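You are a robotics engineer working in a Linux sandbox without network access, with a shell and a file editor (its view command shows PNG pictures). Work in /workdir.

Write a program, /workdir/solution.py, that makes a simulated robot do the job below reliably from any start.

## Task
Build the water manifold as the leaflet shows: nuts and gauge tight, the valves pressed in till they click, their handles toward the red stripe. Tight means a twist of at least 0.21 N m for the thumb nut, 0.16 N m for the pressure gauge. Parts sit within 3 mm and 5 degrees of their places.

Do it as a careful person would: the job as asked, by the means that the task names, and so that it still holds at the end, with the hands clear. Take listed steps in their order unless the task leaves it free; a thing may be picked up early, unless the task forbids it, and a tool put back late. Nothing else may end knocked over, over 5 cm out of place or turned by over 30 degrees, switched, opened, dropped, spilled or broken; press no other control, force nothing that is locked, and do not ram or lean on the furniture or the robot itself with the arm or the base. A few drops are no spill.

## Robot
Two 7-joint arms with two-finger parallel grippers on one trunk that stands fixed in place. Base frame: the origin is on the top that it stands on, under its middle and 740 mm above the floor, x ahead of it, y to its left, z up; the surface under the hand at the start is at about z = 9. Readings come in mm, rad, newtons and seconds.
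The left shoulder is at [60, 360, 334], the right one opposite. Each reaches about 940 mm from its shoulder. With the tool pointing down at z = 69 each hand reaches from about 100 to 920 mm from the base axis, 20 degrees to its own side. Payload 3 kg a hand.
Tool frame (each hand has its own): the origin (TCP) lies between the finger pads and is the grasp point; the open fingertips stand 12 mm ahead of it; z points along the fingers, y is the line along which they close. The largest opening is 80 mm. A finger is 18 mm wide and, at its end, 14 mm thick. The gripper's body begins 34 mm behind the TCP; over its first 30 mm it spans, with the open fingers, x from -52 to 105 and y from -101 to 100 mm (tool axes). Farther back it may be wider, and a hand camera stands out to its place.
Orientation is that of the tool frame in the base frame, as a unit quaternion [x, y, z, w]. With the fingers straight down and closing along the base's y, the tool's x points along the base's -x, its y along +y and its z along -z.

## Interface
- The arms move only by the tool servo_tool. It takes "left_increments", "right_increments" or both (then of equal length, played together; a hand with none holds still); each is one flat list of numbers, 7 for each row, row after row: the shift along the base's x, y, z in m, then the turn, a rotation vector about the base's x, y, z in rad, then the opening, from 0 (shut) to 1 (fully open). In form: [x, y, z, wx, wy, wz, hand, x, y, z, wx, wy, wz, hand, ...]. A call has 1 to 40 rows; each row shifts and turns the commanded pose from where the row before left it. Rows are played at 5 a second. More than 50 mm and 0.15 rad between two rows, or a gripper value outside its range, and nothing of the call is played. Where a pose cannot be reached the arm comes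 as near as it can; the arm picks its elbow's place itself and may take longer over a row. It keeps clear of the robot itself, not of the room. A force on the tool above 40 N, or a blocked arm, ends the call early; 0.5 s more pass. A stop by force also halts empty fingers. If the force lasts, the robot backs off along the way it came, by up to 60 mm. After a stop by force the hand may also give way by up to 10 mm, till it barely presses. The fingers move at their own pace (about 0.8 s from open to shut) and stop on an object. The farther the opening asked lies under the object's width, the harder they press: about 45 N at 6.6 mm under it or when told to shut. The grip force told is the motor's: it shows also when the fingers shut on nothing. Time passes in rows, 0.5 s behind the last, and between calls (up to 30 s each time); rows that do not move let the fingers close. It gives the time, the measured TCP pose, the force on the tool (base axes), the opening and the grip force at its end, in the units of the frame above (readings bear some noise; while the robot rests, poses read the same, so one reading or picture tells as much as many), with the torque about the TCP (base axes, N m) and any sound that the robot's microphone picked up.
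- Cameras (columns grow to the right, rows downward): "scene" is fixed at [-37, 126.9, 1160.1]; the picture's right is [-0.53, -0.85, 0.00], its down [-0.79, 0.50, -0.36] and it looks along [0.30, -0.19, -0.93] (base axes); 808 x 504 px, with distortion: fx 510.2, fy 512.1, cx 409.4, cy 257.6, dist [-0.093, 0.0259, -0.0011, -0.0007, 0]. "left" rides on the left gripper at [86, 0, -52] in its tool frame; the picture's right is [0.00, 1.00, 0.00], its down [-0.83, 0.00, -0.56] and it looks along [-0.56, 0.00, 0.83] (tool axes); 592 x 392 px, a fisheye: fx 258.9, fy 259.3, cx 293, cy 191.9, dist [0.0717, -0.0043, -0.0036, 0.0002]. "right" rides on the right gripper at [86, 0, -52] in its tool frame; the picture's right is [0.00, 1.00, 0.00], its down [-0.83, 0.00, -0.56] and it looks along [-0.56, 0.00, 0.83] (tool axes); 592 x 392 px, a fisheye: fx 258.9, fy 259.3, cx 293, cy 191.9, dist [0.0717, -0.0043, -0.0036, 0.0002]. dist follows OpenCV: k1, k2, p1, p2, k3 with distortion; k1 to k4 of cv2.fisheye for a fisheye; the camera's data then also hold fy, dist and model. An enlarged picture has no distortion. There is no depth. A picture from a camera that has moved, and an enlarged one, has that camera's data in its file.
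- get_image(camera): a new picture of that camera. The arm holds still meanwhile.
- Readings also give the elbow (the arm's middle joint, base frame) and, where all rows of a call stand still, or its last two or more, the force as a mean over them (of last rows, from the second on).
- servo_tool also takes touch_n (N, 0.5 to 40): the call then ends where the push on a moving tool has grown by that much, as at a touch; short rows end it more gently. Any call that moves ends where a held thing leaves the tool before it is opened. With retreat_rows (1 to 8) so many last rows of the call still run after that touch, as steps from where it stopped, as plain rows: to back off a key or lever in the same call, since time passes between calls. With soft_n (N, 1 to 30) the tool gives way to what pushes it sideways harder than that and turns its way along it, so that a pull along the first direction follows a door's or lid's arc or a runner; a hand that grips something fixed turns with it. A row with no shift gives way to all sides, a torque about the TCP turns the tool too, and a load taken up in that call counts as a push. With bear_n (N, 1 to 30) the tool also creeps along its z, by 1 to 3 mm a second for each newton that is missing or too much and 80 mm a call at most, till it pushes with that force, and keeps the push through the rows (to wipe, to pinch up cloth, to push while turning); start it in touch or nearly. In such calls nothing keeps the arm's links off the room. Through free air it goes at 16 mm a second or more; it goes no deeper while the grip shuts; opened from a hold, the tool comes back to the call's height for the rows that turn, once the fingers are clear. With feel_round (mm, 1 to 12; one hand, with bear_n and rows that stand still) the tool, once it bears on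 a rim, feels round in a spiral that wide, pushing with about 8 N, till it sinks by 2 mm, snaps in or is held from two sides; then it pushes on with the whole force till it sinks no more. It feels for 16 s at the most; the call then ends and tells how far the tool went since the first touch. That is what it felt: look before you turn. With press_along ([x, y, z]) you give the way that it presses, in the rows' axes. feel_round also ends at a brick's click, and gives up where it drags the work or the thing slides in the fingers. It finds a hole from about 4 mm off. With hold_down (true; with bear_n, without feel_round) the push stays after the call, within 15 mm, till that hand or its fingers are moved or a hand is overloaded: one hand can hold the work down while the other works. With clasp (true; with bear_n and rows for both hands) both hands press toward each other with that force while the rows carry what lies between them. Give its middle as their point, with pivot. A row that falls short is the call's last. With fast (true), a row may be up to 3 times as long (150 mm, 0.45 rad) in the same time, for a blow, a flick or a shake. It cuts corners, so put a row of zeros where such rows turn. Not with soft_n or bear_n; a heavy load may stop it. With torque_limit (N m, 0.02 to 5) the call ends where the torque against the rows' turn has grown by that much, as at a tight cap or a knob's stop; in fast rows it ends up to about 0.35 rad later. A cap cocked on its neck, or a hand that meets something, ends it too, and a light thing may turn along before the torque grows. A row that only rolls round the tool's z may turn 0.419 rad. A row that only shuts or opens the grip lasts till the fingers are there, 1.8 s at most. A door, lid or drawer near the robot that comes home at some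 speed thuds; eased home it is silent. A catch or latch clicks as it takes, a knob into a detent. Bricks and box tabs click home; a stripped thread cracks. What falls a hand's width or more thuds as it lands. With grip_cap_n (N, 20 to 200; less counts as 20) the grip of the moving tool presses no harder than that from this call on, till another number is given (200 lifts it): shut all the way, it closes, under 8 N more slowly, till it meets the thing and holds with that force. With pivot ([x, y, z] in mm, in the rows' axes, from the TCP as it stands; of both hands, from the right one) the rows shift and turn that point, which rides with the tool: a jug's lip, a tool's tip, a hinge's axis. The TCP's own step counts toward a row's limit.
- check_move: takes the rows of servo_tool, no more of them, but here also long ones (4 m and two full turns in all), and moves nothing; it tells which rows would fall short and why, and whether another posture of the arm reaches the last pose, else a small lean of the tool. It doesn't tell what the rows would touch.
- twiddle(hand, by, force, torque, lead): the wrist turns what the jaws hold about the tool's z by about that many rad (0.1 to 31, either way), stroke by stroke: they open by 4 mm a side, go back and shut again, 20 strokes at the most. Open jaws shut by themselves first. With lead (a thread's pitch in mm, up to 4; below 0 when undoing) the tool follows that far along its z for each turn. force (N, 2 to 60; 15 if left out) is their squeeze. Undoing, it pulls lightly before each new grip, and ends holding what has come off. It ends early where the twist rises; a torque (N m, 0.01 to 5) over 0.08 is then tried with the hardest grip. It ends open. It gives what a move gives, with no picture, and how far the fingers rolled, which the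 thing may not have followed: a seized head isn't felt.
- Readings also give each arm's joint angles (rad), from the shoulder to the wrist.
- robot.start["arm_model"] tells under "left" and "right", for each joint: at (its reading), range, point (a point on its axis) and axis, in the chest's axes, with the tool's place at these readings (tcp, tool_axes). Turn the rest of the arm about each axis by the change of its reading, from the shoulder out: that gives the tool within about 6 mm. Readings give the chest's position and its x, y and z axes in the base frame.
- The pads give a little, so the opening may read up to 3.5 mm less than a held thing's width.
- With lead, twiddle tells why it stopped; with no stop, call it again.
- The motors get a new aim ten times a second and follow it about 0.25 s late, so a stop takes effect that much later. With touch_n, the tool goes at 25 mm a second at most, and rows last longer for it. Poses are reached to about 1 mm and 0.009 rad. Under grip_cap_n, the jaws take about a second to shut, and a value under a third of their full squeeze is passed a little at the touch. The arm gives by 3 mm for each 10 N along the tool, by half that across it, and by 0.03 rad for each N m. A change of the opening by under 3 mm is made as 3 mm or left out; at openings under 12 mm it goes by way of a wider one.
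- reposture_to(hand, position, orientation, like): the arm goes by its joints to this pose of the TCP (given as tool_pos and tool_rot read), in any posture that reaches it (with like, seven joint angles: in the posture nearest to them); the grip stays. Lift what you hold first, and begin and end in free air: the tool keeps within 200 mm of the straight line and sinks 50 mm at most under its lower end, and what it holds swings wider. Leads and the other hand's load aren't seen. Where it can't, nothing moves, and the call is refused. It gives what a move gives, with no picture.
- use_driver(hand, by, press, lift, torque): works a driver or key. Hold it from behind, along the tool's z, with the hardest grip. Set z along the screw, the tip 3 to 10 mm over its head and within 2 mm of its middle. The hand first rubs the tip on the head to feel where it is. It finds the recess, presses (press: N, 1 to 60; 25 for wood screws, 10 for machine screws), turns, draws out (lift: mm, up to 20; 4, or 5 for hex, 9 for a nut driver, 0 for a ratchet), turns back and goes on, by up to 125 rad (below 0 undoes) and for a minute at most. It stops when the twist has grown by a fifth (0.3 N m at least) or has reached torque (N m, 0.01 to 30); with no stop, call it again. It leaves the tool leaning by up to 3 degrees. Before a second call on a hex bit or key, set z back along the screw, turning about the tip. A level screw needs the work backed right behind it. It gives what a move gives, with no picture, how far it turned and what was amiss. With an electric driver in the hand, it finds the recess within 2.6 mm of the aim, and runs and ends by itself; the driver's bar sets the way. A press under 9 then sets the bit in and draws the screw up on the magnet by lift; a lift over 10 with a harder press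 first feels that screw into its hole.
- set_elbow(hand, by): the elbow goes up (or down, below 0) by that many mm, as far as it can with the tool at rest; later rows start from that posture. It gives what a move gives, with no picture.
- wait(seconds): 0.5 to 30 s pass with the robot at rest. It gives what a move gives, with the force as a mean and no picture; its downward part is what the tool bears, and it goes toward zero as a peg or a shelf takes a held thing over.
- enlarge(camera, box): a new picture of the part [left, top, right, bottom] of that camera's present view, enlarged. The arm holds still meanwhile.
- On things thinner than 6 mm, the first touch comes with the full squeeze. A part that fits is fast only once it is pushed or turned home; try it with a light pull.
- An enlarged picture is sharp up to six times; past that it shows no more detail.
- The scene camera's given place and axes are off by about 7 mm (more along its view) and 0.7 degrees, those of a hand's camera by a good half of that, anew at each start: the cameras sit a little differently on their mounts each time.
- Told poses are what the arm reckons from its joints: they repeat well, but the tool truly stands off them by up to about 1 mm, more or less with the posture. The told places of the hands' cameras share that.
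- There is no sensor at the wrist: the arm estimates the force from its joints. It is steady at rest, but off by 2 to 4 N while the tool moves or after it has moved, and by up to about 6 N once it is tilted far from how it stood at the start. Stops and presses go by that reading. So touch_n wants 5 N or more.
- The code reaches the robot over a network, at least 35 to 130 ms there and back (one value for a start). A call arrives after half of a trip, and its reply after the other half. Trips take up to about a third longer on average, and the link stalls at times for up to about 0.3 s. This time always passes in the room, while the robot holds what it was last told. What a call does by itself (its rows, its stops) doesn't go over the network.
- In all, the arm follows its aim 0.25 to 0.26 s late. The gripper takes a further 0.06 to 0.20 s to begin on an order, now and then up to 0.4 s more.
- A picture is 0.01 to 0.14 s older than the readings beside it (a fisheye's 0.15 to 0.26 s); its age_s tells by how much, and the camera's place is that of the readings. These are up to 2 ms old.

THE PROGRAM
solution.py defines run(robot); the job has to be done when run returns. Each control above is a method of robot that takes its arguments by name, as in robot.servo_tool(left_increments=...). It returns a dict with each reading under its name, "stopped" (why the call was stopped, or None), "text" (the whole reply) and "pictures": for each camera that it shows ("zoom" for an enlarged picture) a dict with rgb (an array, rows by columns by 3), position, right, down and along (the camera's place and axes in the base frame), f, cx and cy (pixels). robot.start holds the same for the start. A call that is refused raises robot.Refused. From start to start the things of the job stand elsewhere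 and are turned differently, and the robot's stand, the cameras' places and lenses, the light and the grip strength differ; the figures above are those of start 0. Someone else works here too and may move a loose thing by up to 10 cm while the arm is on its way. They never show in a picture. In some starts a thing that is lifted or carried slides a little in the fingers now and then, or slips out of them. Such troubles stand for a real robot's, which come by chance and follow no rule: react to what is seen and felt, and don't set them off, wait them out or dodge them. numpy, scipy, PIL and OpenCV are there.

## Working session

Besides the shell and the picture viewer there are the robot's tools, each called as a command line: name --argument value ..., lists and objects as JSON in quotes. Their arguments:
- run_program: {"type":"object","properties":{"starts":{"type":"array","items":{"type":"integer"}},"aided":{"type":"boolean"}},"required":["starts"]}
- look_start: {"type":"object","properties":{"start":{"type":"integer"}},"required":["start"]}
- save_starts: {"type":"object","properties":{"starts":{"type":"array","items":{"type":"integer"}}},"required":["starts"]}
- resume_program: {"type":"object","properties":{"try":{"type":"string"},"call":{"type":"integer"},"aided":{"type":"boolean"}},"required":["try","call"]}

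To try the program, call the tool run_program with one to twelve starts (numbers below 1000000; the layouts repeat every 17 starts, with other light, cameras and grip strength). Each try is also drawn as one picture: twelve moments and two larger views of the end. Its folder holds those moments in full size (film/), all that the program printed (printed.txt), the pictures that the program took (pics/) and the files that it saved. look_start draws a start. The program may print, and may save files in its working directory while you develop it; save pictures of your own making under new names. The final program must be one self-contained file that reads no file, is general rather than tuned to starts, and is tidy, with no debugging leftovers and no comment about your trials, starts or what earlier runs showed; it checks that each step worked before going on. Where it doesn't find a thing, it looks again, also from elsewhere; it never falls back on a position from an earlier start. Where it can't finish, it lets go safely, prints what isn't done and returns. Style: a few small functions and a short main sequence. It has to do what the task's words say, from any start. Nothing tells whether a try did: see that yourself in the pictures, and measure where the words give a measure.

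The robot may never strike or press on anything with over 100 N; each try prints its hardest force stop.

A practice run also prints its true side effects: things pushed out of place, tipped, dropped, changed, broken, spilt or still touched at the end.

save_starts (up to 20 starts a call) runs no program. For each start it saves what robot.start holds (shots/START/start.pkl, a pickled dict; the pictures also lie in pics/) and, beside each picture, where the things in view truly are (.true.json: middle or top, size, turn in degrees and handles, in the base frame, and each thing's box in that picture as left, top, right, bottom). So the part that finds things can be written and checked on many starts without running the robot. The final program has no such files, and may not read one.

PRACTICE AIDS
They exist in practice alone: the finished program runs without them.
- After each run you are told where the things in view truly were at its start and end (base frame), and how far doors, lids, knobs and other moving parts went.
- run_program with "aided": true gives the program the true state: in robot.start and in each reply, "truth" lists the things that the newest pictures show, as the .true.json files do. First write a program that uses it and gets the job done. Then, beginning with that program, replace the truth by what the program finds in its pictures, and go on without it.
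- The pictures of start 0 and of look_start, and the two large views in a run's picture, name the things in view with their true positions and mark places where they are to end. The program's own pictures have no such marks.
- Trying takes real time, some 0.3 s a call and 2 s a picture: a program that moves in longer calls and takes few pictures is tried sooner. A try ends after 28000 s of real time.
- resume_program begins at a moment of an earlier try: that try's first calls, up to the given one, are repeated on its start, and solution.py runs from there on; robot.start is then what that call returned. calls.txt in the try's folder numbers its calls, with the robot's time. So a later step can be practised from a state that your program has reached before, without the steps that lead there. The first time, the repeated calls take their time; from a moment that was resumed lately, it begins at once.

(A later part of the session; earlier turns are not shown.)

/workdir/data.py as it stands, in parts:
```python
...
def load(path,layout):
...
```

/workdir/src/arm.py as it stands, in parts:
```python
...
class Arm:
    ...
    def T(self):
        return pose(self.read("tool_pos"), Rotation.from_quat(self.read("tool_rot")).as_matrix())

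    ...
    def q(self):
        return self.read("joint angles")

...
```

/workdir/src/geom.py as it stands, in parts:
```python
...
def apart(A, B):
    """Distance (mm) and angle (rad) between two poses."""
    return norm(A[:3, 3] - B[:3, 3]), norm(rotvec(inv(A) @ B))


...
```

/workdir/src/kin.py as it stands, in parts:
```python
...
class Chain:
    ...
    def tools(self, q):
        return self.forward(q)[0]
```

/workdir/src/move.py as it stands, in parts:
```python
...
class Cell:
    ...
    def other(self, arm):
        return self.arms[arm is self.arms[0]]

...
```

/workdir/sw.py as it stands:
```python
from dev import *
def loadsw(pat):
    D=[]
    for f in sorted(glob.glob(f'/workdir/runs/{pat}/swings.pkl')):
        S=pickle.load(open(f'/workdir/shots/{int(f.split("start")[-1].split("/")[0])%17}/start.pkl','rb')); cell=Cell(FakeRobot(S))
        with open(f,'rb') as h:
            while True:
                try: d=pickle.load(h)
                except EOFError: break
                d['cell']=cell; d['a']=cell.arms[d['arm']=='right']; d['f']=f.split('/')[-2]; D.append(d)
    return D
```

```bash
cd /workdir && export OMP_NUM_THREADS=1 OPENBLAS_NUM_THREADS=1; cat > a_.py <<'E'
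from sw import *
import collections
D=loadsw('024_*')
for d in D: d['ref']=not d['ok'] and 'q2' not in d
print(collections.Counter((d['load'],d['ok']) for d in D))
last=None
for d in D:
    if d['ok']: continue
    a=d['a']; T0,T1=a.chain.tools(np.array([d['q0'],d['q1']]))
    key=(d['f'],d['load'],tuple(T1[:3,3].round(-1)))
    if key==last: continue
    last=key
    if d['f'] in ('024_start16','024_start9','024_start10') or d['load'] and 'bar' in d['load']: continue
    print(d['f'][9:],d['n'],d['arm'][0],d['load'],T0[:3,3].round(),'->',T1[:3,3].round(),'z',T1[:3,2].round(1),'q1',d['q1'],'dq %.1f'%np.abs(d['q1']-d['q0']).max())
E
python3 a_.py | cut -c1-220 | head -90
```

```text
Counter({(None, True): 1816, ('blue valve', True): 104, ('red valve', True): 92, ('blue bar', True): 58, ('red bar', True): 55, ('blue bar', False): 44, ('nut', True): 40, ('strap', True): 38, ('red bar', False): 34, ('n
0 303 r nut [ 383. -434.   98.] -> [ 340. -225.  124.] z [ 0.  0. -1.] q1 [-0.36  0.29  0.94  2.48  2.68 -0.54 -0.6 ] dq 2.7
0 464 r None [ 262. -551.  143.] -> [ 213. -461.   76.] z [ 0.  0. -1.] q1 [-0.02  0.1  -0.69  2.86 -2.82 -0.21 -2.29] dq 2.8
0 466 r None [ 387. -363.  126.] -> [ 223. -428.   71.] z [-0.1 -0.5 -0.9] q1 [ 0.89  0.43 -0.46  2.82  2.56 -0.35 -0.24] dq 1.4
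0 478 r blue valve [ 212. -488.   83.] -> [ 544. -149.  255.] z [ 0.6  0.1 -0.8] q1 [ 0.58 -0.05 -0.3   2.54 -1.03  0.03 -1.65] dq 1.6
0 602 r blue valve [ 549. -490.   83.] -> [454. -92. 150.] z [-0.2  0.8 -0.5] q1 [ 0.41  0.21 -0.09  2.46  1.4   1.03 -2.77] dq 2.7
0 750 r red valve [451. -38. 191.] -> [445. -83. 372.] z [ 0.6  0.5 -0.6] q1 [ 0.61 -0.45 -0.05  2.84 -0.25 -0.18 -0.58] dq 1.0
0 751 r red valve [451. -38. 191.] -> [312. -34. 253.] z [ 0.3  0.1 -0.9] q1 [ 0.85 -0.4   0.09  2.81 -0.37  0.46 -0.18] dq 1.4
1 266 l nut [485. 113. 204.] -> [340. 445. 124.] z [ 0.  0. -1.] q1 [ 0.69  0.3  -1.14  2.55 -2.59 -0.53 -1.45] dq 0.9
1 267 l nut [485. 112. 204.] -> [560. 520. 243.] z [ 0.6  0.3 -0.8] q1 [-0.68  0.08  0.64  2.47  1.4  -0.32 -0.92] dq 3.1
1 291 l nut [220.  10.  78.] -> [489. 444. 156.] z [ 0.4  0.1 -0.9] q1 [-0.68  0.13  0.77  2.58  1.73 -0.26 -0.65] dq 1.9
1 292 l nut [220.  10.  78.] -> [500. 371. 143.] z [ 0.4  0.  -0.9] q1 [-0.68  0.2   0.91  2.57  1.68 -0.27 -0.79] dq 1.8
1 316 l nut [221.  10.  78.] -> [505. 277. 136.] z [ 0.4 -0.2 -0.9] q1 [-0.67  0.27  1.06  2.52  1.73 -0.2  -1.1 ] dq 1.9
1 317 l nut [221.  10.  78.] -> [592. 378. 153.] z [ 0.5 -0.1 -0.9] q1 [-0.67  0.37  0.83  2.3   1.74 -0.21 -0.89] dq 2.0
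1 343 l nut [220.  11.  78.] -> [465. 385. 153.] z [ 0.4  0.1 -0.9] q1 [-0.67  0.05  0.94  2.72  1.56 -0.25 -0.93] dq 1.8
1 344 l nut [220.  11.  78.] -> [544. 358. 183.] z [ 0.5  0.  -0.9] q1 [-0.67  0.19  0.94  2.44  1.79 -0.29 -1.02] dq 2.0
12 306 l nut [587. 281. 150.] -> [341. 445. 124.] z [-0.  0. -1.] q1 [ 0.7   0.3  -1.15  2.55 -2.59 -0.53 -1.45] dq 1.2
12 307 l nut [586. 280. 150.] -> [704. 371. 503.] z [ 0.9 -0.  -0.3] q1 [ 0.09 -0.06 -0.15  2.27 -0.21 -0.3  -0.8 ] dq 1.2
12 331 l nut [219. -49.  77.] -> [510. 339. 140.] z [ 0.4 -0.1 -0.9] q1 [-0.67  0.21  0.94  2.56  1.62 -0.19 -0.75] dq 1.8
12 332 l nut [219. -49.  77.] -> [570. 400. 192.] z [ 0.5  0.  -0.8] q1 [-0.67  0.18  0.82  2.42  1.64 -0.22 -0.95] dq 1.9
12 358 l nut [490. 337. 151.] -> [340. 446. 124.] z [-0.  0. -1.] q1 [-1.27  0.29  1.13  2.55  2.6  -0.53 -0.73] dq 1.1
12 359 l nut [489. 337. 151.] -> [496. 269. 138.] z [ 0.4 -0.3 -0.9] q1 [ 0.34  0.24 -0.47  2.58 -1.5  -0.42 -1.23] dq 3.0
12 383 l nut [220. -48.  77.] -> [353.  77. 127.] z [ 0.2 -0.3 -0.9] q1 [ 0.85  0.16 -0.41  2.65 -1.63 -0.29 -0.85] dq 1.4
12 384 l nut [220. -48.  77.] -> [510. 241. 120.] z [ 0.4 -0.1 -0.9] q1 [ 0.47  0.24 -0.44  2.53 -1.5  -0.18 -1.08] dq 1.3
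14 278 r nut [ 401. -368.   97.] -> [ 340. -226.  123.] z [-0.  0. -1.] q1 [-0.4   0.31  0.99  2.48  2.63 -0.54 -1.09] dq 2.6
14 280 r nut [ 401. -368.   97.] -> [ 532. -304.  171.] z [ 0.5  0.1 -0.9] q1 [ 0.69  0.13 -0.81  2.57 -1.44 -0.21 -1.21] dq 1.4
14 437 l blue valve [424. -71. 173.] -> [386.   3. 148.] z [ 0. -0. -1.] q1 [ 0.82  0.12  0.01  2.46 -0.02  0.54  0.85] dq 3.0
14 504 r blue valve [ 516. -439.   93.] -> [377.  88. 181.] z [ 0.3  0.4 -0.9] q1 [ 0.74  0.18  0.2   2.55 -0.03 -0.12 -0.38] dq 2.0
14 721 r red valve [ 201. -544.   83.] -> [ 593. -189.  164.] z [ 0.5  0.2 -0.8] q1 [ 0.44  0.3  -0.32  2.36 -1.22 -0.19 -0.09] dq 1.3
14 722 r red valve [ 201. -544.   83.] -> [ 640. -294.  219.] z [ 0.6  0.1 -0.8] q1 [ 0.23  0.21 -0.29  2.38 -0.98 -0.19 -0.19] dq 1.5
15 281 r nut [ 452. -437.   97.] -> [ 339. -226.  124.] z [-0.  0. -1.] q1 [-0.4   0.3   0.99  2.48  2.64 -0.54 -1.09] dq 2.6
15 282 r nut [ 452. -437.   97.] -> [446. -75. 188.] z [ 0.3  0.4 -0.8] q1 [ 0.69  0.12 -0.36  2.51 -1.6  -0.32 -0.95] dq 1.6
15 580 l None [194. 127. 497.] -> [256.  96. 402.] z [-0.4 -0.1 -0.9] q1 [ 0.85 -0.6  -0.12  2.46  0.33  1.51 -0.21] dq 0.3
3 250 l strap [256. 551.  89.] -> [676. 381. 337.] z [ 0.9  0.1 -0.5] q1 [-0.29  0.11  0.32  2.46  0.23 -0.48 -1.27] dq 2.8
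3 251 l strap [256. 551.  89.] -> [599. 421. 263.] z [ 0.8  0.1 -0.6] q1 [-0.15  0.05  0.11  2.68  0.23 -0.47 -1.39] dq 2.8
3 253 l strap [427. 313. 116.] -> [470. 180.  74.] z [-0. -0. -1.] q1 [ 0.3   0.26  0.1   2.56 -0.08  0.32 -1.1 ] dq 1.2
3 253 l strap [427. 313. 116.] -> [510.  19. 203.] z [ 0.3 -0.1 -1. ] q1 [ 0.56  0.14  0.09  2.35 -0.37  0.38  0.56] dq 1.2
3 253 l strap [427. 313. 116.] -> [470. 240.  74.] z [-0. -0. -1.] q1 [ 0.15  0.22  0.11  2.63 -0.08  0.29 -1.23] dq 1.2
3 253 l strap [427. 313. 116.] -> [470. 300.  74.] z [-0. -0. -1.] q1 [ 0.14  0.2   0.    2.67  0.01  0.28 -1.43] dq 1.3
3 253 l strap [427. 313. 116.] -> [431. 416. 121.] z [ 0.3  0.3 -0.9] q1 [-0.31  0.21  0.59  2.77  1.43 -0.52 -1.51] dq 2.7
3 278 l None [274. 236. 622.] -> [192. 461. 692.] z [ 0.7  0.1 -0.7] q1 [ 0.02 -1.42 -0.16  2.24 -0.22  1.53 -1.09] dq 0.6
3 366 r nut [ 359. -314.   99.] -> [468.  55. 210.] z [ 0.5  0.2 -0.8] q1 [ 1.05  0.19 -0.36  2.32 -1.27  0.12  0.66] dq 1.2
3 368 r nut [530.  43. 283.] -> [470. 121.  64.] z [ 0. -0. -1.] q1 [ 0.71  0.65  0.16  1.87 -0.21  0.64 -1.09] dq 1.3
3 369 r nut [530.  43. 283.] -> [291. 196. 126.] z [ 0. -0. -1.] q1 [ 0.94  0.46  0.24  2.01 -0.2   0.7  -0.78] dq 1.2
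3 370 r nut [530.  43. 283.] -> [530.  55. 226.] z [ 0.3 -0.1 -1. ] q1 [ 0.68  0.29  0.09  2.01 -0.39  0.72 -0.06] dq 1.2
3 371 r nut [530.  43. 283.] -> [471. 121.  64.] z [ 0. -0. -1.] q1 [ 1.06  0.66 -0.2   1.88  0.17  0.63 -1.33] dq 1.6
3 371 r nut [530.  43. 283.] -> [565.  39. 313.] z [ 0.6  0.4 -0.7] q1 [ 0.42  0.14  0.16  2.23 -0.8   0.02 -1.5 ] dq 1.7
3 371 r nut [530.  43. 283.] -> [482. 289. 322.] z [ 0.5  0.5 -0.7] q1 [ 0.98  0.46 -0.03  1.74 -0.75  0.18  0.07] dq 0.7
3 565 l blue valve [ 130. -139.   84.] -> [534. -73. 434.] z [ 0.3 -0.8 -0.5] q1 [ 0.1  -0.06  0.62  2.12  1.54  0.44 -2.27] dq 3.6
3 720 r red valve [ 498. -353.   82.] -> [459. -86.  97.] z [-0.1  0.2 -1. ] q1 [ 0.37  0.27  0.2   2.43  0.48  0.48 -1.12] dq 2.7
4 148 l strap [305. 496.  89.] -> [450. 330. 125.] z [ 0.3  0.1 -1. ] q1 [ 0.15 -0.   -0.26  2.81 -1.13  0.05 -0.07] dq 1.4
4 149 l strap [305. 496.  89.] -> [482. 230. 190.] z [ 0.5 -0.2 -0.8] q1 [ 0.33 -0.02 -0.32  2.77 -1.13 -0.26 -0.62] dq 1.4
4 150 l strap [305. 496.  89.] -> [552. 268. 139.] z [ 0.4  0.2 -0.9] q1 [ 0.37  0.17 -0.26  2.5  -1.23  0.18 -1.28] dq 1.3
4 151 l strap [305. 496.  89.] -> [ 202. -112.  231.] z [ 0.2 -0.5 -0.8] q1 [ 1.33 -0.06 -0.25  2.59 -1.37 -0.03 -2.23] dq 1.3
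4 152 l strap [305. 496.  89.] -> [476.  20. 248.] z [ 0.5 -0.4 -0.8] q1 [ 0.78  0.06 -0.32  2.45 -1.37 -0.19 -0.48] dq 1.2
4 152 l strap [305. 496.  89.] -> [521. 250.  75.] z [-0. -0. -1.] q1 [ 0.43  0.31 -0.18  2.48  0.16  0.37  1.69] dq 2.7
4 152 l strap [305. 496.  89.] -> [460. 310.  75.] z [-0.  0. -1.] q1 [ 0.05  0.17  0.06  2.7  -0.05  0.27 -0.62] dq 2.5
4 152 l strap [305. 496.  89.] -> [446. 208. 144.] z [ 0.4 -0.1 -0.9] q1 [ 0.48  0.   -0.33  2.78 -1.13 -0.06  0.01] dq 1.4
4 153 l strap [305. 496.  89.] -> [468. 320. 209.] z [ 0.5 -0.2 -0.8] q1 [ 0.02 -0.17 -0.24  2.88 -1.13 -0.26 -0.11] dq 1.4
4 154 l strap [305. 496.  89.] -> [566. 405. 140.] z [ 0.2  0.6 -0.7] q1 [ 0.23  0.22 -0.19  2.4  -1.23  0.69 -1.44] dq 1.3
4 154 l strap [305. 496.  89.] -> [ 386. -113.  298.] z [ 0.3 -0.7 -0.7] q1 [ 1.07  0.08 -0.36  2.39 -1.19 -0.35 -0.2 ] dq 1.4
4 154 l strap [305. 496.  89.] -> [583. 261. 290.] z [ 0.7  0.1 -0.7] q1 [ 0.48 -0.13 -0.39  2.49 -1.37  0.19 -1.78] dq 1.2
4 154 l strap [305. 496.  89.] -> [521. 250.  75.] z [-0. -0. -1.] q1 [ 0.55  0.31 -0.28  2.47  0.24  0.37  1.63] dq 2.8
4 154 l strap [305. 496.  89.] -> [460. 310.  75.] z [-0.  0. -1.] q1 [ 0.22  0.17 -0.08  2.7   0.05  0.27 -0.69] dq 2.6
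4 154 l strap [305. 496.  89.] -> [455. 297. 173.] z [ 0.4  0.1 -0.9] q1 [ 0.26 -0.17 -0.25  2.84 -1.13  0.16  0.05] dq 1.4
4 155 l strap [305. 496.  89.] -> [437. 186. 132.] z [ 0.3 -0.1 -0.9] q1 [ 0.37  0.03 -0.13  2.76 -1.13  0.01 -0.05] dq 1.4
4 157 l strap [534. 158. 258.] -> [520. 250.  75.] z [ 0.  0. -1.] q1 [ 0.21  0.3   0.02  2.48 -0.03  0.36 -1.32] dq 1.2
4 157 l strap [534. 158. 258.] -> [ 438. -203.  270.] z [ 0.4 -0.2 -0.9] q1 [ 1.05  0.3  -0.06  1.97 -0.37  0.49 -0.24] dq 0.9
4 157 l strap [534. 158. 258.] -> [231. -72. 174.] z [ 0.2 -0.4 -0.9] q1 [ 0.76  0.02  0.24  2.69 -1.02 -0.06 -2.26] dq 1.1
4 407 r blue valve [ 252. -418.   84.] -> [491. -90. 168.] z [ 0.4  0.3 -0.9] q1 [ 0.06  0.16  0.66  2.54  1.13 -0.08 -0.47] dq 1.5
4 629 r red valve [ 552. -471.   83.] -> [ 735. -287.  453.] z [ 0.8  0.1 -0.6] q1 [-0.02  0.04  0.09  2.13 -0.33 -0.01 -1.69] dq 1.6
5 292 r nut [ 475. -448.  104.] -> [ 339. -326.  124.] z [ 0.  0. -1.] q1 [-0.91  0.27  1.18  2.58  2.62 -0.51 -0.85] dq 1.2
5 294 r nut [ 475. -448.  104.] -> [582. -91. 396.] z [ 0.7  0.4 -0.6] q1 [ 0.83 -0.05 -0.59  2.2  -1.73 -0.24 -0.59] dq 3.1
5 553 r None [ 532. -690.  426.] -> [ 197. -465.   78.] z [-0.2  0.2 -1. ] q1 [ 0.02  0.35 -0.87  2.75 -2.57 -0.5   1.  ] dq 1.2
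5 556 r None [ 368. -667.  114.] -> [ 223. -410.   74.] z [-0.2 -0.2 -1. ] q1 [-0.18  0.23  0.33  2.83  2.53 -0.38 -3.14] dq 1.5
5 572 r blue valve [ 547. -259.  373.] -> [426. 158. 224.] z [ 0.4  0.6 -0.7] q1 [ 1.09  0.32 -0.1   2.35  0.12 -0.32 -2.14] dq 1.6
5 583 r blue valve [304. 144. 181.] -> [274. 149. 149.] z [ 0.5  0.4 -0.8] q1 [ 0.45  0.32  0.7   2.34 -1.81  0.45 -0.16] dq 1.2
5 585 r blue valve [ 695. -265.  334.] -> [464. -94. 165.] z [ 0.3  0.7 -0.6] q1 [-0.1   0.07  0.6   2.58  2.11  0.57  1.74] dq 1.8
5 655 l red valve [349.  13. 133.] -> [ 376. -134.  282.] z [-0.2 -0.5 -0.8] q1 [ 0.63  0.09  0.29  2.18  0.74  0.75 -0.6 ] dq 2.3
5 656 l red valve [349.  13. 133.] -> [275. -41. 155.] z [-0.4 -0.3 -0.9] q1 [ 0.82  0.07  0.16  2.52  0.79  0.68 -0.6 ] dq 2.3
5 657 l red valve [349.  13. 133.] -> [281.  -3. 139.] z [-0.3 -0.4 -0.8] q1 [ 0.6   0.04  0.31  2.63  1.1   0.63 -1.01] dq 2.7
5 657 l red valve [349.  13. 133.] -> [444. 158. 133.] z [-0.2 -0.4 -0.9] q1 [ 0.21  0.11  0.15  2.53  0.73  0.73 -0.28] dq 1.9
5 808 r red valve [ 539. -361.   85.] -> [527. -81. 217.] z [ 0.5  0.3 -0.8] q1 [ 0.52  0.07  0.08  2.56  0.36 -0.06  0.07] dq 1.4
```

```bash
cd /workdir && export OMP_NUM_THREADS=1 OPENBLAS_NUM_THREADS=1; cat > a_.py <<'E'
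from sw import *
import collections
D=loadsw('024_*')
print(collections.Counter((bool(d['load']),d['ok']) for d in D))
def feats(d):
    a=d['a']; q=np.linspace(d['q0'],d['q1'],40); T=a.chain.tools(q); P=T[:,:3,3]
    f={}
    for j in range(7):
        f['dq%d'%(j+1)]=abs(q[-1,j]-q[0,j]); f['g|q%d|'%(j+1)]=abs(q[-1,j]); f['s|q%d|'%(j+1)]=abs(q[0,j]); f['gq%d'%(j+1)]=q[-1,j]; f['sq%d'%(j+1)]=q[0,j]
    f['dqmax']=np.abs(q[-1]-q[0]).max(); f['dist']=norm(P[-1]-P[0])
    f['sink']=min(P[0,2],P[-1,2])-P[:,2].min(); f['minz']=P[:,2].min(); f['z0']=P[0,2]; f['z1']=P[-1,2]
    f['dev']=norm(P-np.linspace(P[0],P[-1],40),axis=1).max()
    f['turn']=apart(T[0],T[-1])[1]
    up0=T[0,2,:3]; tilt=np.arccos(np.clip(T[:,2,:3]@up0,-1,1)); up1=T[-1,2,:3]; tilt1=np.arccos(np.clip(T[:,2,:3]@up1,-1,1))
    f['tiltend']=tilt[-1]; f['tiltmax']=tilt.max(); f['tiltover']=tilt.max()-tilt[-1]; f['tiltoff']=(tilt+tilt1-tilt[-1]).max()
    R=Rotation.from_matrix(T[:,:3,:3]); from scipy.spatial.transform import Slerp
    f['rotdev']=(Slerp([0,1],R[[0,-1]])(np.linspace(0,1,40)).inv()*R).magnitude().max()
    z=T[:,:3,2]; f['zoff']=(np.arccos(np.clip(z@z[0],-1,1))+np.arccos(np.clip(z@z[-1],-1,1))).max()-np.arccos(np.clip(z[0]@z[-1],-1,1))
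    f['min|q6|']=np.abs(q[:,5]).min()
    return f
L=[d for d in D if d['load']]
F=[feats(d) for d in L]; y=np.array([not d['ok'] for d in L]); names=list(F[0]); A=np.array([[f[n] for n in names] for f in F])
def stump(A,y):
    out=[]
    for j,n in enumerate(names):
        o=np.argsort(A[:,j]); c=np.cumsum(y[o]); k=np.arange(1,len(y)+1)
        e1=c+(len(y)-k)-(y.sum()-c); e=np.minimum(e1,len(y)-e1); i=e.argmin()
        out.append((e[i],n,round(A[o[i],j],2),'>' if e1[i]==e[i] else '<'))
    return sorted(out)[:8]
print(len(y),y.sum(),stump(A,y))
pickle.dump((names,A,y,[(d['f'],d['n'],d['load']) for d in L]),open('/tmp/f.pkl','wb'))
E
python3 a_.py
```

```text
Counter({(False, True): 1816, (True, True): 397, (True, False): 164, (False, False): 7})
561 164 [(np.int64(80), 'dq5', np.float64(1.23), '>'), (np.int64(89), 'sq5', np.float64(-1.16), '<'), (np.int64(95), 'dqmax', np.float64(1.49), '>'), (np.int64(100), 'tiltoff', np.float64(0.18), '>'), (np.int64(101), 'min|q6|', np.float64(0.01), '<'), (np.int64(103), 'sq6', np.float64(-0.13), '<'), (np.int64(104), 'dev', np.float64(71.63), '>'), (np.int64(106), 'zoff', np.float64(0.07), '>')]
```

```bash
cd /workdir && export OMP_NUM_THREADS=1 OPENBLAS_NUM_THREADS=1; cat > a_.py <<'E'
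import pickle,numpy as np
np.set_printoptions(precision=2,suppress=True,linewidth=200)
names,A,y,info=pickle.load(open('/tmp/f.pkl','rb'))
g=lambda n:A[:,names.index(n)]
for n in ('dq5','dqmax','tiltoff','tiltover','tiltend','tiltmax','dev','sink','rotdev','zoff','dq7','dq3','dq1','turn'):
    v=g(n); b=np.unique(np.percentile(v,np.linspace(0,100,11))); i=np.clip(np.searchsorted(b,v,'right')-1,0,len(b)-2)
    print(n.ljust(8),' '.join('%.2f:%d%%'%(b[k+1],100*y[i==k].mean()) for k in range(len(b)-1)))
def tree(m,depth,ind=''):
    if depth==0 or y[m].sum() in(0,m.sum()): print(ind,'leaf',y[m].sum(),'/',m.sum()); return
    best=None
    for j,n in enumerate(names):
        v=A[m,j]; o=np.argsort(v); c=np.cumsum(y[m][o])[:-1]; k=np.arange(1,m.sum()); t=y[m].sum()
        gi=c*(1-c/k)+(t-c)*(1-(t-c)/(m.sum()-k)); gi[np.diff(v[o])<1e-6]=1e9; i=gi.argmin()
        if best is None or gi[i]<best[0]: best=(gi[i],n,(v[o[i]]+v[o[i+1]])/2)
    print(ind,best[1],'<%.2f'%best[2]); tree(m&(g(best[1])<best[2]),depth-1,ind+'   '); print(ind,'else'); tree(m&(g(best[1])>=best[2]),depth-1,ind+'   ')
tree(np.ones(len(y),bool),3)
E
python3 a_.py
```

```text
dq5      0.06:8% 0.13:8% 0.23:10% 0.39:3% 0.63:12% 0.90:7% 1.20:30% 1.41:42% 1.81:78% 3.35:87%
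dqmax    0.43:1% 0.60:4% 0.70:6% 0.87:7% 1.11:17% 1.21:23% 1.43:33% 1.64:41% 2.04:78% 3.58:77%
tiltoff  0.00:1% 0.00:3% 0.01:8% 0.01:12% 0.03:17% 0.05:30% 0.08:25% 0.15:42% 0.34:55% 1.99:92%
tiltover 0.01:23% 0.74:80%
tiltend  0.09:17% 0.25:3% 0.36:16% 0.44:28% 0.53:26% 0.64:32% 0.75:26% 0.92:30% 1.27:39% 2.47:70%
tiltmax  0.13:3% 0.26:5% 0.36:17% 0.44:35% 0.54:28% 0.64:33% 0.75:26% 0.93:26% 1.27:41% 2.47:70%
dev      6.75:3% 11.86:8% 18.58:8% 23.78:12% 32.52:10% 41.01:16% 53.43:33% 72.94:44% 112.75:62% 170.68:89%
sink     0.10:27% 43.20:42%
rotdev   0.01:1% 0.02:1% 0.04:3% 0.05:10% 0.08:14% 0.10:28% 0.13:46% 0.18:46% 0.33:55% 3.14:82%
zoff     0.00:7% 0.00:10% 0.00:12% 0.01:12% 0.01:17% 0.02:19% 0.05:26% 0.08:37% 0.16:60% 0.78:85%
dq7      0.08:17% 0.16:21% 0.28:19% 0.40:25% 0.54:23% 0.74:33% 0.97:33% 1.22:28% 1.45:30% 3.58:57%
dq3      0.04:8% 0.09:16% 0.15:8% 0.22:12% 0.29:17% 0.37:26% 0.48:37% 0.59:48% 0.74:35% 2.07:78%
dq1      0.05:23% 0.10:19% 0.17:23% 0.22:21% 0.30:28% 0.39:30% 0.49:23% 0.60:33% 0.76:25% 1.55:63%
turn     0.35:5% 0.55:12% 0.75:12% 0.89:12% 1.04:21% 1.25:25% 1.53:26% 1.92:60% 2.51:37% 3.13:77%
 dq5 <1.23
    min|q6| <0.01
       sq5 <-1.15
          leaf 19 / 21
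       else
          leaf 15 / 48
    else
       g|q4| <1.33
          leaf 4 / 7
       else
          leaf 14 / 345
 else
    dev <36.16
       g|q6| <0.97
          leaf 0 / 12
       else
          leaf 2 / 2
    else
       sq6 <0.46
          leaf 105 / 114
       else
          leaf 5 / 12
```

```bash
cd /workdir && export OMP_NUM_THREADS=1 OPENBLAS_NUM_THREADS=1; cat > a_.py <<'E'
from sw import *
D=[d for d in loadsw('024_*') if d['load']]
names,A,y,info=pickle.load(open('/tmp/f.pkl','rb'))
g=lambda n:A[:,names.index(n)]
def show(i):
    d=D[i]; print('REF' if y[i] else 'ok ',d['f'][9:],d['n'],d['arm'][0],d['load'][:9],d['q0'].round(1),d['q1'].round(1),' '.join('%s %.2f'%(n,g(n)[i]) for n in('tiltend','tiltmax','rotdev')),' '.join('%s %.0f'%(n,g(n)[i]) for n in('dev','sink','z0','z1')))
o=np.argsort(g('rotdev'))
print('refused with small rotdev'); [show(i) for i in o[y[o]][:22]]
print('ok with large rotdev'); [show(i) for i in o[~y[o]][::-1][:16]]
E
python3 a_.py | sed 's/  */ /g'
```

```text
refused with small rotdev
REF 10 958 r blue valv [ 0.9 0.8 0.2 1.3 -0.2 1.1 -2. ] [ 1. 0.8 0.2 1.3 -0.2 1. -2. ] tiltend 0.05 tiltmax 0.05 rotdev 0.00 dev 0 sink 0 z0 148 z1 149
REF 10 238 l red bar [-0.4 -0.1 1.7 2.6 2.6 -0.5 -0.5] [-0.5 0.3 1.4 2.6 2.5 -0.5 -0.3] tiltend 0.45 tiltmax 0.45 rotdev 0.02 dev 7 sink 0 z0 171 z1 126
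REF 1 121 l red bar [ 0.8 -0. 0.5 2.7 -0.1 -0.1 0.5] [-0.4 0.1 0.8 2.4 1.6 -0.3 0.1] tiltend 0.57 tiltmax 0.57 rotdev 0.03 dev 130 sink 0 z0 243 z1 249
REF 0 750 r red valve [ 0.9 0.1 -0.3 2.7 -0.4 -0.2 -1.6] [ 0.6 -0.5 -0.1 2.8 -0.3 -0.2 -0.6] tiltend 0.81 tiltmax 0.81 rotdev 0.03 dev 10 sink 0 z0 191 z1 372
REF 1 118 l red bar [ 0.9 -0. 0.4 2.7 -0.1 -0.1 0.5] [ 1. 0.4 0.2 2.2 -0.2 0.6 -0.2] tiltend 0.64 tiltmax 0.64 rotdev 0.04 dev 13 sink 0 z0 243 z1 105
REF 10 634 r blue valv [ 1.1 0.2 0.1 1.9 1. 0.8 -1.8] [ 1. 0.8 0.2 1.3 -0.2 1. -2. ] tiltend 0.77 tiltmax 0.77 rotdev 0.04 dev 24 sink 0 z0 319 z1 149
REF 1 123 l red bar [ 0.8 -0. 0.5 2.7 -0.1 -0.1 0.5] [ 1. 0.3 0.2 2.4 -0.1 0.5 -0.2] tiltend 0.64 tiltmax 0.64 rotdev 0.04 dev 11 sink 0 z0 243 z1 105
REF 1 119 l red bar [ 0.9 -0. 0.4 2.7 -0.1 -0.1 0.5] [ 1.1 0.4 0. 2.2 -0.3 0. 0.6] tiltend 0.17 tiltmax 0.17 rotdev 0.05 dev 17 sink 0 z0 243 z1 149
REF 4 157 l strap [ 0.5 0. -0.4 2.6 -1.2 -0.4 -1.2] [ 0.8 0. 0.2 2.7 -1. -0.1 -2.3] tiltend 0.73 tiltmax 0.73 rotdev 0.05 dev 45 sink 0 z0 258 z1 174
REF 10 955 r blue valv [ 0.7 0.7 0.3 1.6 0.4 1. -1.1] [ 1. 0.8 0.2 1.3 -0.2 1. -2. ] tiltend 0.52 tiltmax 0.52 rotdev 0.05 dev 5 sink 3 z0 154 z1 149
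REF 1 317 l nut [ 0.7 0.1 0.4 2.8 -0.2 0.2 -0.8] [-0.7 0.4 0.8 2.3 1.7 -0.2 -0.9] tiltend 0.54 tiltmax 0.55 rotdev 0.05 dev 136 sink 0 z0 78 z1 153
REF 3 145 l blue bar [ 0.1 -0.3 0.4 2.7 -1.2 -0.3 -2.2] [ 0.2 0.4 0.6 2.5 -0.5 -0.1 -1.7] tiltend 0.93 tiltmax 0.93 rotdev 0.06 dev 19 sink 0 z0 304 z1 136
REF 1 122 l red bar [ 0.8 -0. 0.5 2.7 -0.1 -0.1 0.5] [-0.3 0.2 1.6 2.6 1.8 -0.3 -0.7] tiltend 0.33 tiltmax 0.33 rotdev 0.06 dev 56 sink 0 z0 243 z1 161
REF 3 144 l blue bar [ 0.1 -0.3 0.4 2.7 -1.2 -0.3 -2.2] [-0.1 0.4 1. 2.5 -0.2 0. -1.8] tiltend 1.04 tiltmax 1.04 rotdev 0.07 dev 27 sink 0 z0 304 z1 201
REF 3 138 l blue bar [ 0.1 -0.3 0.4 2.7 -1.2 -0.3 -2.2] [ 0.7 0.1 -0. 2.5 -0.9 -0. -1.2] tiltend 0.72 tiltmax 0.72 rotdev 0.07 dev 16 sink 0 z0 304 z1 220
REF 10 211 l red bar [-0. -0.2 0.7 2.6 0.7 0.1 -1.1] [-0.6 -0. 1. 2.5 1.8 -0.5 -0.1] tiltend 0.97 tiltmax 0.97 rotdev 0.07 dev 52 sink 0 z0 291 z1 267
REF 14 280 r nut [ 0.2 -0. -0.2 2.9 -0. 0.3 -1. ] [ 0.7 0.1 -0.8 2.6 -1.4 -0.2 -1.2] tiltend 0.52 tiltmax 0.52 rotdev 0.07 dev 37 sink 0 z0 97 z1 171
REF 10 860 r blue valv [ 0.7 0.3 0. 1.9 0.5 1. -2.6] [ 1. 0.8 0.2 1.3 -0.1 1. -2. ] tiltend 0.45 tiltmax 0.45 rotdev 0.07 dev 9 sink 0 z0 240 z1 153
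REF 3 371 r nut [ 0.9 0.3 -0.4 2.2 -1.3 -0.5 0.2] [ 1. 0.5 -0. 1.7 -0.7 0.2 0.1] tiltend 0.07 tiltmax 0.08 rotdev 0.08 dev 30 sink 0 z0 283 z1 322
REF 3 154 l blue bar [ 0.7 0.1 0.3 2.2 -2.1 -0.3 -0.7] [ 0.4 0.3 0.5 2.4 -0.4 -0.1 -1.7] tiltend 0.45 tiltmax 0.45 rotdev 0.08 dev 49 sink 0 z0 254 z1 191
REF 12 307 l nut [ 0.7 0.3 -0.6 2.4 -1.4 0.1 -1.3] [ 0.1 -0.1 -0.2 2.3 -0.2 -0.3 -0.8] tiltend 1.55 tiltmax 1.55 rotdev 0.08 dev 54 sink 0 z0 150 z1 503
REF 5 292 r nut [-0.6 0.2 0.6 2.6 1.4 -0.1 -0.9] [-0.9 0.3 1.2 2.6 2.6 -0.5 -0.8] tiltend 0.34 tiltmax 0.34 rotdev 0.08 dev 27 sink 0 z0 104 z1 124
ok with large rotdev
ok 15 464 l blue valv [ 1.2 0.2 -1.2 2.7 1.8 1.4 1.6] [ 0.8 0. -0.2 2.2 0.8 1. -0.7] tiltend 1.92 tiltmax 1.95 rotdev 3.13 dev 35 sink 0 z0 175 z1 296
ok 16 101 l blue bar [ 0.1 -0.4 -0.9 2.3 -1.7 -0.5 -1.4] [ 0.4 0.5 -1.5 2.6 0. 0.1 0.7] tiltend 1.74 tiltmax 1.74 rotdev 3.08 dev 119 sink 0 z0 526 z1 208
ok 4 408 r blue valv [-1.1 0.1 1. 2.8 2.7 -0.3 0.4] [-0.7 0.4 1.1 2.6 0.7 -0.3 -0.5] tiltend 0.61 tiltmax 0.61 rotdev 3.08 dev 101 sink 0 z0 84 z1 161
ok 5 658 l red valve [0.3 0.1 0.3 2.7 0.6 0.4 0.7] [ 0.4 0.5 0.2 2.1 -0.2 0.6 -2.3] tiltend 0.27 tiltmax 0.36 rotdev 3.08 dev 13 sink 0 z0 118 z1 95
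ok 15 502 r blue valv [-0.9 0.1 -0. 2.7 -0.2 0.8 -0.1] [-0.3 -0.1 0.6 2.5 -1.7 0.7 -0.7] tiltend 0.46 tiltmax 0.46 rotdev 3.08 dev 124 sink 0 z0 80 z1 242
ok 5 586 r blue valv [-0.2 0.1 0.4 2.3 0.3 -0.1 0.1] [ 0.6 -0.1 -0.1 2.8 0.4 0.3 -3.1] tiltend 1.09 tiltmax 1.11 rotdev 3.07 dev 28 sink 0 z0 334 z1 183
ok 12 360 l nut [-0.5 0. 0.8 2.7 1.5 -0.1 -0.6] [ 0.8 0.3 0.3 2.6 -0.3 0.3 -1.4] tiltend 0.44 tiltmax 0.44 rotdev 3.07 dev 109 sink 0 z0 151 z1 62
ok 5 825 l red valve [0. 0.3 0.5 2.7 2.1 1.2 1.3] [ 0.3 0.5 0.8 1.7 0.2 1.1 -0.7] tiltend 1.94 tiltmax 2.16 rotdev 3.06 dev 52 sink 0 z0 157 z1 343
ok 5 584 r blue valv [ 0.1 0.5 0.8 2.5 -0.8 -0.4 -1.4] [-0.3 0.1 0.5 2.3 0.3 -0.1 0.1] tiltend 1.19 tiltmax 1.19 rotdev 0.36 dev 90 sink 0 z0 181 z1 333
ok 10 810 l blue valv [ 0.7 0.6 0.1 1.8 -0.5 1.1 -0.5] [ 0.7 0.1 0.4 2.4 1.5 0.3 -1.7] tiltend 1.20 tiltmax 1.20 rotdev 0.36 dev 91 sink 0 z0 80 z1 210
ok 3 567 l blue valv [ 0.7 0.1 0.2 2.4 0.3 0.4 -0.1] [ 0.1 0.2 0.2 2.4 1.2 0.9 -2.8] tiltend 0.75 tiltmax 0.75 rotdev 0.32 dev 32 sink 6 z0 176 z1 136
ok 3 508 l blue valv [1.2 1.1 0.2 1.1 0.5 0.9 1.5] [ 0.7 0.3 0.2 2.2 1.4 0.3 -1.1] tiltend 1.08 tiltmax 1.08 rotdev 0.32 dev 73 sink 0 z0 80 z1 167
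ok 14 439 l blue valv [ 0.6 0.3 0.1 2.3 1.8 0.8 -2.2] [ 0.5 0.4 0.1 2.2 -0.1 0.5 -0.1] tiltend 1.07 tiltmax 1.07 rotdev 0.30 dev 33 sink 0 z0 172 z1 94
ok 0 424 r blue valv [ 0.3 0.4 0. 2.3 -0. 0.4 0. ] [ 0.5 -0.2 -0. 2.1 1. 0.9 1.3] tiltend 0.89 tiltmax 0.89 rotdev 0.27 dev 43 sink 0 z0 82 z1 479
ok 11 137 l blue bar [ 0.2 -0.3 -0. 2.5 1.2 0.8 -1.6] [ 0.3 0. 0.4 2.7 1.6 1.6 -0.1] tiltend 2.11 tiltmax 2.11 rotdev 0.25 dev 62 sink 7 z0 331 z1 254
ok 10 154 l red bar [-0.4 0.1 -0.1 2.6 0. 0.4 -0.5] [ 0.6 -0.4 -0.8 2.7 -1.1 0. 0.7] tiltend 0.82 tiltmax 0.82 rotdev 0.24 dev 52 sink 0 z0 121 z1 350
```

```bash
cd /workdir && export OMP_NUM_THREADS=1 OPENBLAS_NUM_THREADS=1; cat > a_.py <<'E'
from sw import *
D=[d for d in loadsw('024_*') if d['load']]
names,A,y,info=pickle.load(open('/tmp/f.pkl','rb'))
m=np.array(['bar' not in d['load'] and not (d['f']=='024_start10' and 'valve' in d['load']) for d in D])
D=[d for d,k in zip(D,m) if k]; A=A[m]; y=y[m]
g=lambda n:A[:,names.index(n)]
def tree(m,depth,ind=''):
    if depth==0 or y[m].sum() in(0,m.sum()): print(ind,'leaf',y[m].sum(),'/',m.sum()); return
    best=None
    for j,n in enumerate(names):
        v=A[m,j]; o=np.argsort(v); c=np.cumsum(y[m][o])[:-1]; k=np.arange(1,m.sum()); t=y[m].sum()
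        gi=c*(1-c/k)+(t-c)*(1-(t-c)/(m.sum()-k)); gi[np.diff(v[o])<1e-6]=1e9; i=gi.argmin()
        if best is None or gi[i]<best[0]: best=(gi[i],n,(v[o[i]]+v[o[i+1]])/2)
    print(ind,best[1],'<%.2f'%best[2]); tree(m&(g(best[1])<best[2]),depth-1,ind+'   '); print(ind,'else'); tree(m&(g(best[1])>=best[2]),depth-1,ind+'   ')
tree(np.ones(len(y),bool),3)
im=np.full((700,1400,3),255,np.uint8)
for d,r in zip(D,y):
    p=[(int(700+q[4]*230),int(500-q[5]*230)) for q in (d['q0'],d['q1'])]
    cv2.arrowedLine(im,*p,(0,0,255) if r else (0,170,0),1,cv2.LINE_AA,tipLength=8/max(1,norm(np.subtract(*p))))
cv2.line(im,(0,500),(1400,500),(0,0,0)); cv2.line(im,(700,0),(700,700),(0,0,0)); cv2.imwrite('/tmp/m.png',im)
E
python3 a_.py | sed 's/  */ /g'
```

```text
 dq5 <1.20
 sq3 <-0.31
 min|q6| <0.01
 leaf 15 / 16
 else
 leaf 4 / 20
 else
 sq7 <1.50
 leaf 4 / 226
 else
 leaf 2 / 3
 else
 dev <36.16
 sq1 <-0.17
 leaf 2 / 3
 else
 leaf 0 / 9
 else
 minz <63.13
 leaf 0 / 4
 else
 leaf 54 / 64
```

View /tmp/m.png

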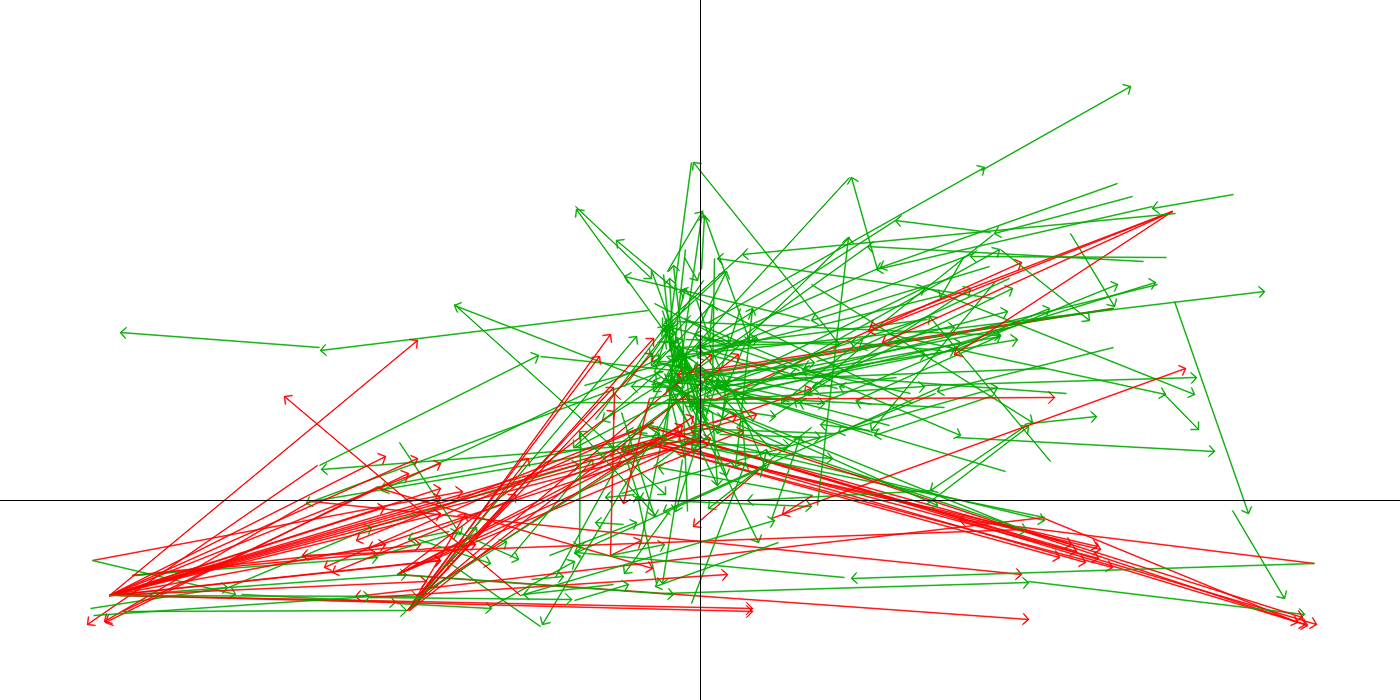

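```bash
cd /workdir && export OMP_NUM_THREADS=1 OPENBLAS_NUM_THREADS=1; sed -n 360,376p runs/024_start3/calls.txt | cut -c1-200; cat > a_.py <<'E'
from sw import *
D=loadsw('024_*')
print(D[0]['a'].chain.low,D[0]['a'].chain.high)
E=[d for d in D if not d['load']]
print('noload big',sum(abs(d['q1'][4]-d['q0'][4])>1.2 and min(d['q0'][5],d['q1'][5])<0 for d in E),'refused',sum(not d['ok'] for d in E))
print('max end err',np.percentile([np.abs(d['q2']-d['q1']).max() for d in D if d['ok']],[50,90,99,100]))
for f,a,b in (('024_start3',364,373),('024_start4',146,159),('024_start5',653,659),('024_start14',276,283)):
    print(f)
    for d in D:
        if d['f']==f and a<=d['n']<=b:
            T=d['a'].chain.tools(np.array([d['q0'],d['q1']])); o=d['cell'].other(d['a']); To=o.chain.tools(d['oq'][None])[0]
            print('ok ' if d['ok'] else 'REF',d['n'],d['arm'][0],d['load'],d['q0'].round(1) if d['ok'] else '',d['q1'].round(1),T[1,:3,3].round(),'other',To[:3,3].round())
E
python3 a_.py | sed 's/  */ /g'
```

```text
360 728.9 s servo_tool
361 730.3 s servo_tool
362 731.7 s servo_tool
363 734.2 s servo_tool
364 735.3 s wait
365 735.4 s get_image
366 739.5 s reposture_to
367 741.4 s servo_tool
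368 744.9 s reposture_to
369 746.7 s reposture_to
370 748.0 s servo_tool
371 749.8 s servo_tool
372 754.0 s reposture_to
373 756.1 s reposture_to
374 757.2 s wait
375 757.4 s get_image
376 759.1 s servo_tool
[-2.83 -1.7 -2.83 0.13 -2.83 -0.55 -3.62] [2.83 1.7 2.83 3.01 2.83 3.09 2.05]
noload big 18 refused 7
max end err [0.02 0.06 0.18 1.02]
024_start3
ok 365 l None [ 0.8 -0.5 0. 2.4 0. 1.2 -0. ] [ 0. -0.5 0. 2.4 0. 1.2 0. ] [459. 360. 398.] other [ 358. -315. 97.]
REF 366 r nut [ 1.1 0.2 -0.4 2.3 -1.3 0.1 0.7] [468. 55. 210.] other [459. 361. 398.]
ok 367 r nut [ 0.9 0.3 -0.9 2.5 -2.5 -0.5 1.2] [ 0.9 0.3 -0.4 2.2 -1.3 -0.5 0.2] [530. 43. 283.] other [459. 361. 398.]
REF 368 r nut [ 0.7 0.7 0.2 1.9 -0.2 0.6 -1.1] [470. 121. 64.] other [459. 361. 398.]
REF 368 r nut [ 0.9 0.6 -0. 1.9 0.1 0.6 1.1] [470. 120. 64.] other [459. 361. 398.]
REF 368 r nut [ 0.5 0.7 0.4 1.9 -0.4 0.6 -3.3] [470. 120. 64.] other [459. 361. 398.]
ok 368 l None [ 0. -0.5 -0. 2.4 -0. 1.2 0. ] [-0.2 -0.5 0. 2.4 0. 1.2 0. ] [453. 430. 398.] other [530. 43. 283.]
REF 369 r nut [ 0.9 0.5 0.2 2. -0.2 0.7 -0.8] [291. 196. 126.] other [454. 430. 398.]
REF 370 r nut [ 0.7 0.3 0.1 2. -0.4 0.7 -0.1] [530. 55. 226.] other [454. 430. 397.]
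REF 371 r nut [ 1.1 0.7 -0.2 1.9 0.2 0.6 -1.3] [471. 121. 64.] other [454. 430. 397.]
REF 371 r nut [ 0.4 0.1 0.2 2.2 -0.8 0. -1.5] [565. 39. 313.] other [454. 430. 397.]
REF 371 r nut [ 1. 0.5 -0. 1.7 -0.7 0.2 0.1] [482. 289. 322.] other [454. 430. 397.]
ok 371 r nut [ 0.9 0.3 -0.4 2.2 -1.3 -0.5 0.2] [ 0.7 0.2 0.2 2.2 -1. -0.1 -0.1] [422. 181. 336.] other [454. 430. 397.]
ok 372 r nut [ 0.7 0.2 0.2 2.2 -1. -0.1 -0.1] [ 0.8 0.5 0.4 2. -0.3 0.7 -0.7] [291. 196. 126.] other [454. 430. 397.]
024_start4
REF 148 l strap [ 0.2 -0. -0.3 2.8 -1.1 0. -0.1] [450. 330. 125.] other [ 365. -103. 397.]
REF 149 l strap [ 0.3 -0. -0.3 2.8 -1.1 -0.3 -0.6] [482. 230. 190.] other [ 365. -103. 397.]
REF 150 l strap [ 0.4 0.2 -0.3 2.5 -1.2 0.2 -1.3] [552. 268. 139.] other [ 365. -103. 397.]
ok 150 r None [ 0.7 -0.5 0. 2.4 0. 1.2 -0. ] [ 0.5 -0.5 0. 2.4 0. 1.2 0. ] [ 405. -161. 398.] other [305. 496. 89.]
REF 151 l strap [ 1.3 -0.1 -0.2 2.6 -1.4 -0. -2.2] [ 202. -112. 231.] other [ 406. -160. 398.]
ok 151 r None [ 0.5 -0.5 0. 2.4 0. 1.2 -0. ] [-1. -0.5 0. 2.4 0. 1.2 0. ] [ 259. -705. 398.] other [305. 496. 89.]
REF 152 l strap [ 0.8 0.1 -0.3 2.5 -1.4 -0.2 -0.5] [476. 20. 248.] other [ 259. -705. 397.]
REF 152 l strap [ 0.4 0.3 -0.2 2.5 0.2 0.4 1.7] [521. 250. 75.] other [ 259. -705. 397.]
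REF 152 l strap [ 0.1 0.2 0.1 2.7 -0. 0.3 -0.6] [460. 310. 75.] other [ 259. -705. 397.]
REF 152 l strap [ 0.5 0. -0.3 2.8 -1.1 -0.1 0. ] [446. 208. 144.] other [ 259. -705. 397.]
REF 153 l strap [ 0. -0.2 -0.2 2.9 -1.1 -0.3 -0.1] [468. 320. 209.] other [ 259. -705. 397.]
REF 154 l strap [ 0.2 0.2 -0.2 2.4 -1.2 0.7 -1.4] [566. 405. 140.] other [ 259. -705. 397.]
REF 154 l strap [ 1.1 0.1 -0.4 2.4 -1.2 -0.4 -0.2] [ 386. -113. 298.] other [ 259. -705. 397.]
REF 154 l strap [ 0.5 -0.1 -0.4 2.5 -1.4 0.2 -1.8] [583. 261. 290.] other [ 259. -705. 397.]
REF 154 l strap [ 0.6 0.3 -0.3 2.5 0.2 0.4 1.6] [521. 250. 75.] other [ 259. -705. 397.]
REF 154 l strap [ 0.2 0.2 -0.1 2.7 0. 0.3 -0.7] [460. 310. 75.] other [ 259. -705. 397.]
REF 154 l strap [ 0.3 -0.2 -0.2 2.8 -1.1 0.2 0.1] [455. 297. 173.] other [ 259. -705. 397.]
REF 155 l strap [ 0.4 0. -0.1 2.8 -1.1 0. -0.1] [437. 186. 132.] other [ 259. -705. 397.]
ok 156 l strap [ 0.2 0.3 -0.8 2.6 -2.6 -0.4 -1. ] [ 0.5 0. -0.4 2.6 -1.2 -0.4 -1.2] [533. 157. 257.] other [ 259. -705. 397.]
REF 157 l strap [ 0.2 0.3 0. 2.5 -0. 0.4 -1.3] [520. 250. 75.] other [ 260. -705. 397.]
REF 157 l strap [ 1.1 0.3 -0.1 2. -0.4 0.5 -0.2] [ 438. -203. 270.] other [ 260. -705. 397.]
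REF 157 l strap [ 0.8 0. 0.2 2.7 -1. -0.1 -2.3] [231. -72. 174.] other [ 260. -705. 397.]
ok 157 l strap [ 0.5 0. -0.4 2.6 -1.2 -0.4 -1.2] [-0.1 0.2 0. 2.6 -0.8 -0.2 -0.8] [546. 333. 144.] other [ 260. -705. 397.]
ok 158 l strap [-0.2 0.2 0. 2.6 -0.9 -0.2 -0.7] [-0.1 0.2 0.2 2.7 -0.1 0.3 -0.6] [460. 310. 75.] other [ 260. -705. 397.]
024_start5
ok 654 r None [ 0.5 -0.2 0.4 2.7 0.5 0.5 -1.2] [ 0.2 -0.5 0. 2.4 0. 1.2 -1.5] [ 453. -291. 398.] other [349. 13. 133.]
REF 655 l red valve [ 0.6 0.1 0.3 2.2 0.7 0.8 -0.6] [ 376. -134. 282.] other [ 452. -291. 398.]
REF 656 l red valve [ 0.8 0.1 0.2 2.5 0.8 0.7 -0.6] [275. -41. 155.] other [ 452. -291. 398.]
REF 657 l red valve [ 0.6 0. 0.3 2.6 1.1 0.6 -1. ] [281. -3. 139.] other [ 452. -291. 398.]
REF 657 l red valve [ 0.2 0.1 0.2 2.5 0.7 0.7 -0.3] [444. 158. 133.] other [ 452. -291. 398.]
ok 658 l red valve [0.3 0.1 0.3 2.7 0.6 0.4 0.7] [ 0.4 0.5 0.2 2.1 -0.2 0.6 -2.3] [520. -10. 95.] other [ 452. -291. 398.]
024_start14
REF 278 r nut [-0.4 0.3 1. 2.5 2.6 -0.5 -1.1] [ 340. -226. 123.] other [260. 14. 397.]
ok 279 l None [ 1. -0.5 0. 2.4 0. 1.2 -0. ] [ 1. -0.5 0. 2.4 0. 1.2 0. ] [260. 14. 398.] other [ 401. -368. 97.]
REF 280 r nut [ 0.7 0.1 -0.8 2.6 -1.4 -0.2 -1.2] [ 532. -304. 171.] other [260. 14. 397.]
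ok 281 l None [ 1. -0.5 0. 2.4 0. 1.2 -0. ] [ 0.9 -0.5 0. 2.4 0. 1.2 0. ] [317. 54. 398.] other [ 401. -368. 97.]
ok 282 r nut [ 0.2 -0. -0.2 2.9 -0. 0.3 -1. ] [ 0.5 0.5 0.1 2.1 -0.1 0.5 -1.1] [520. -30. 62.] other [317. 55. 398.]
```

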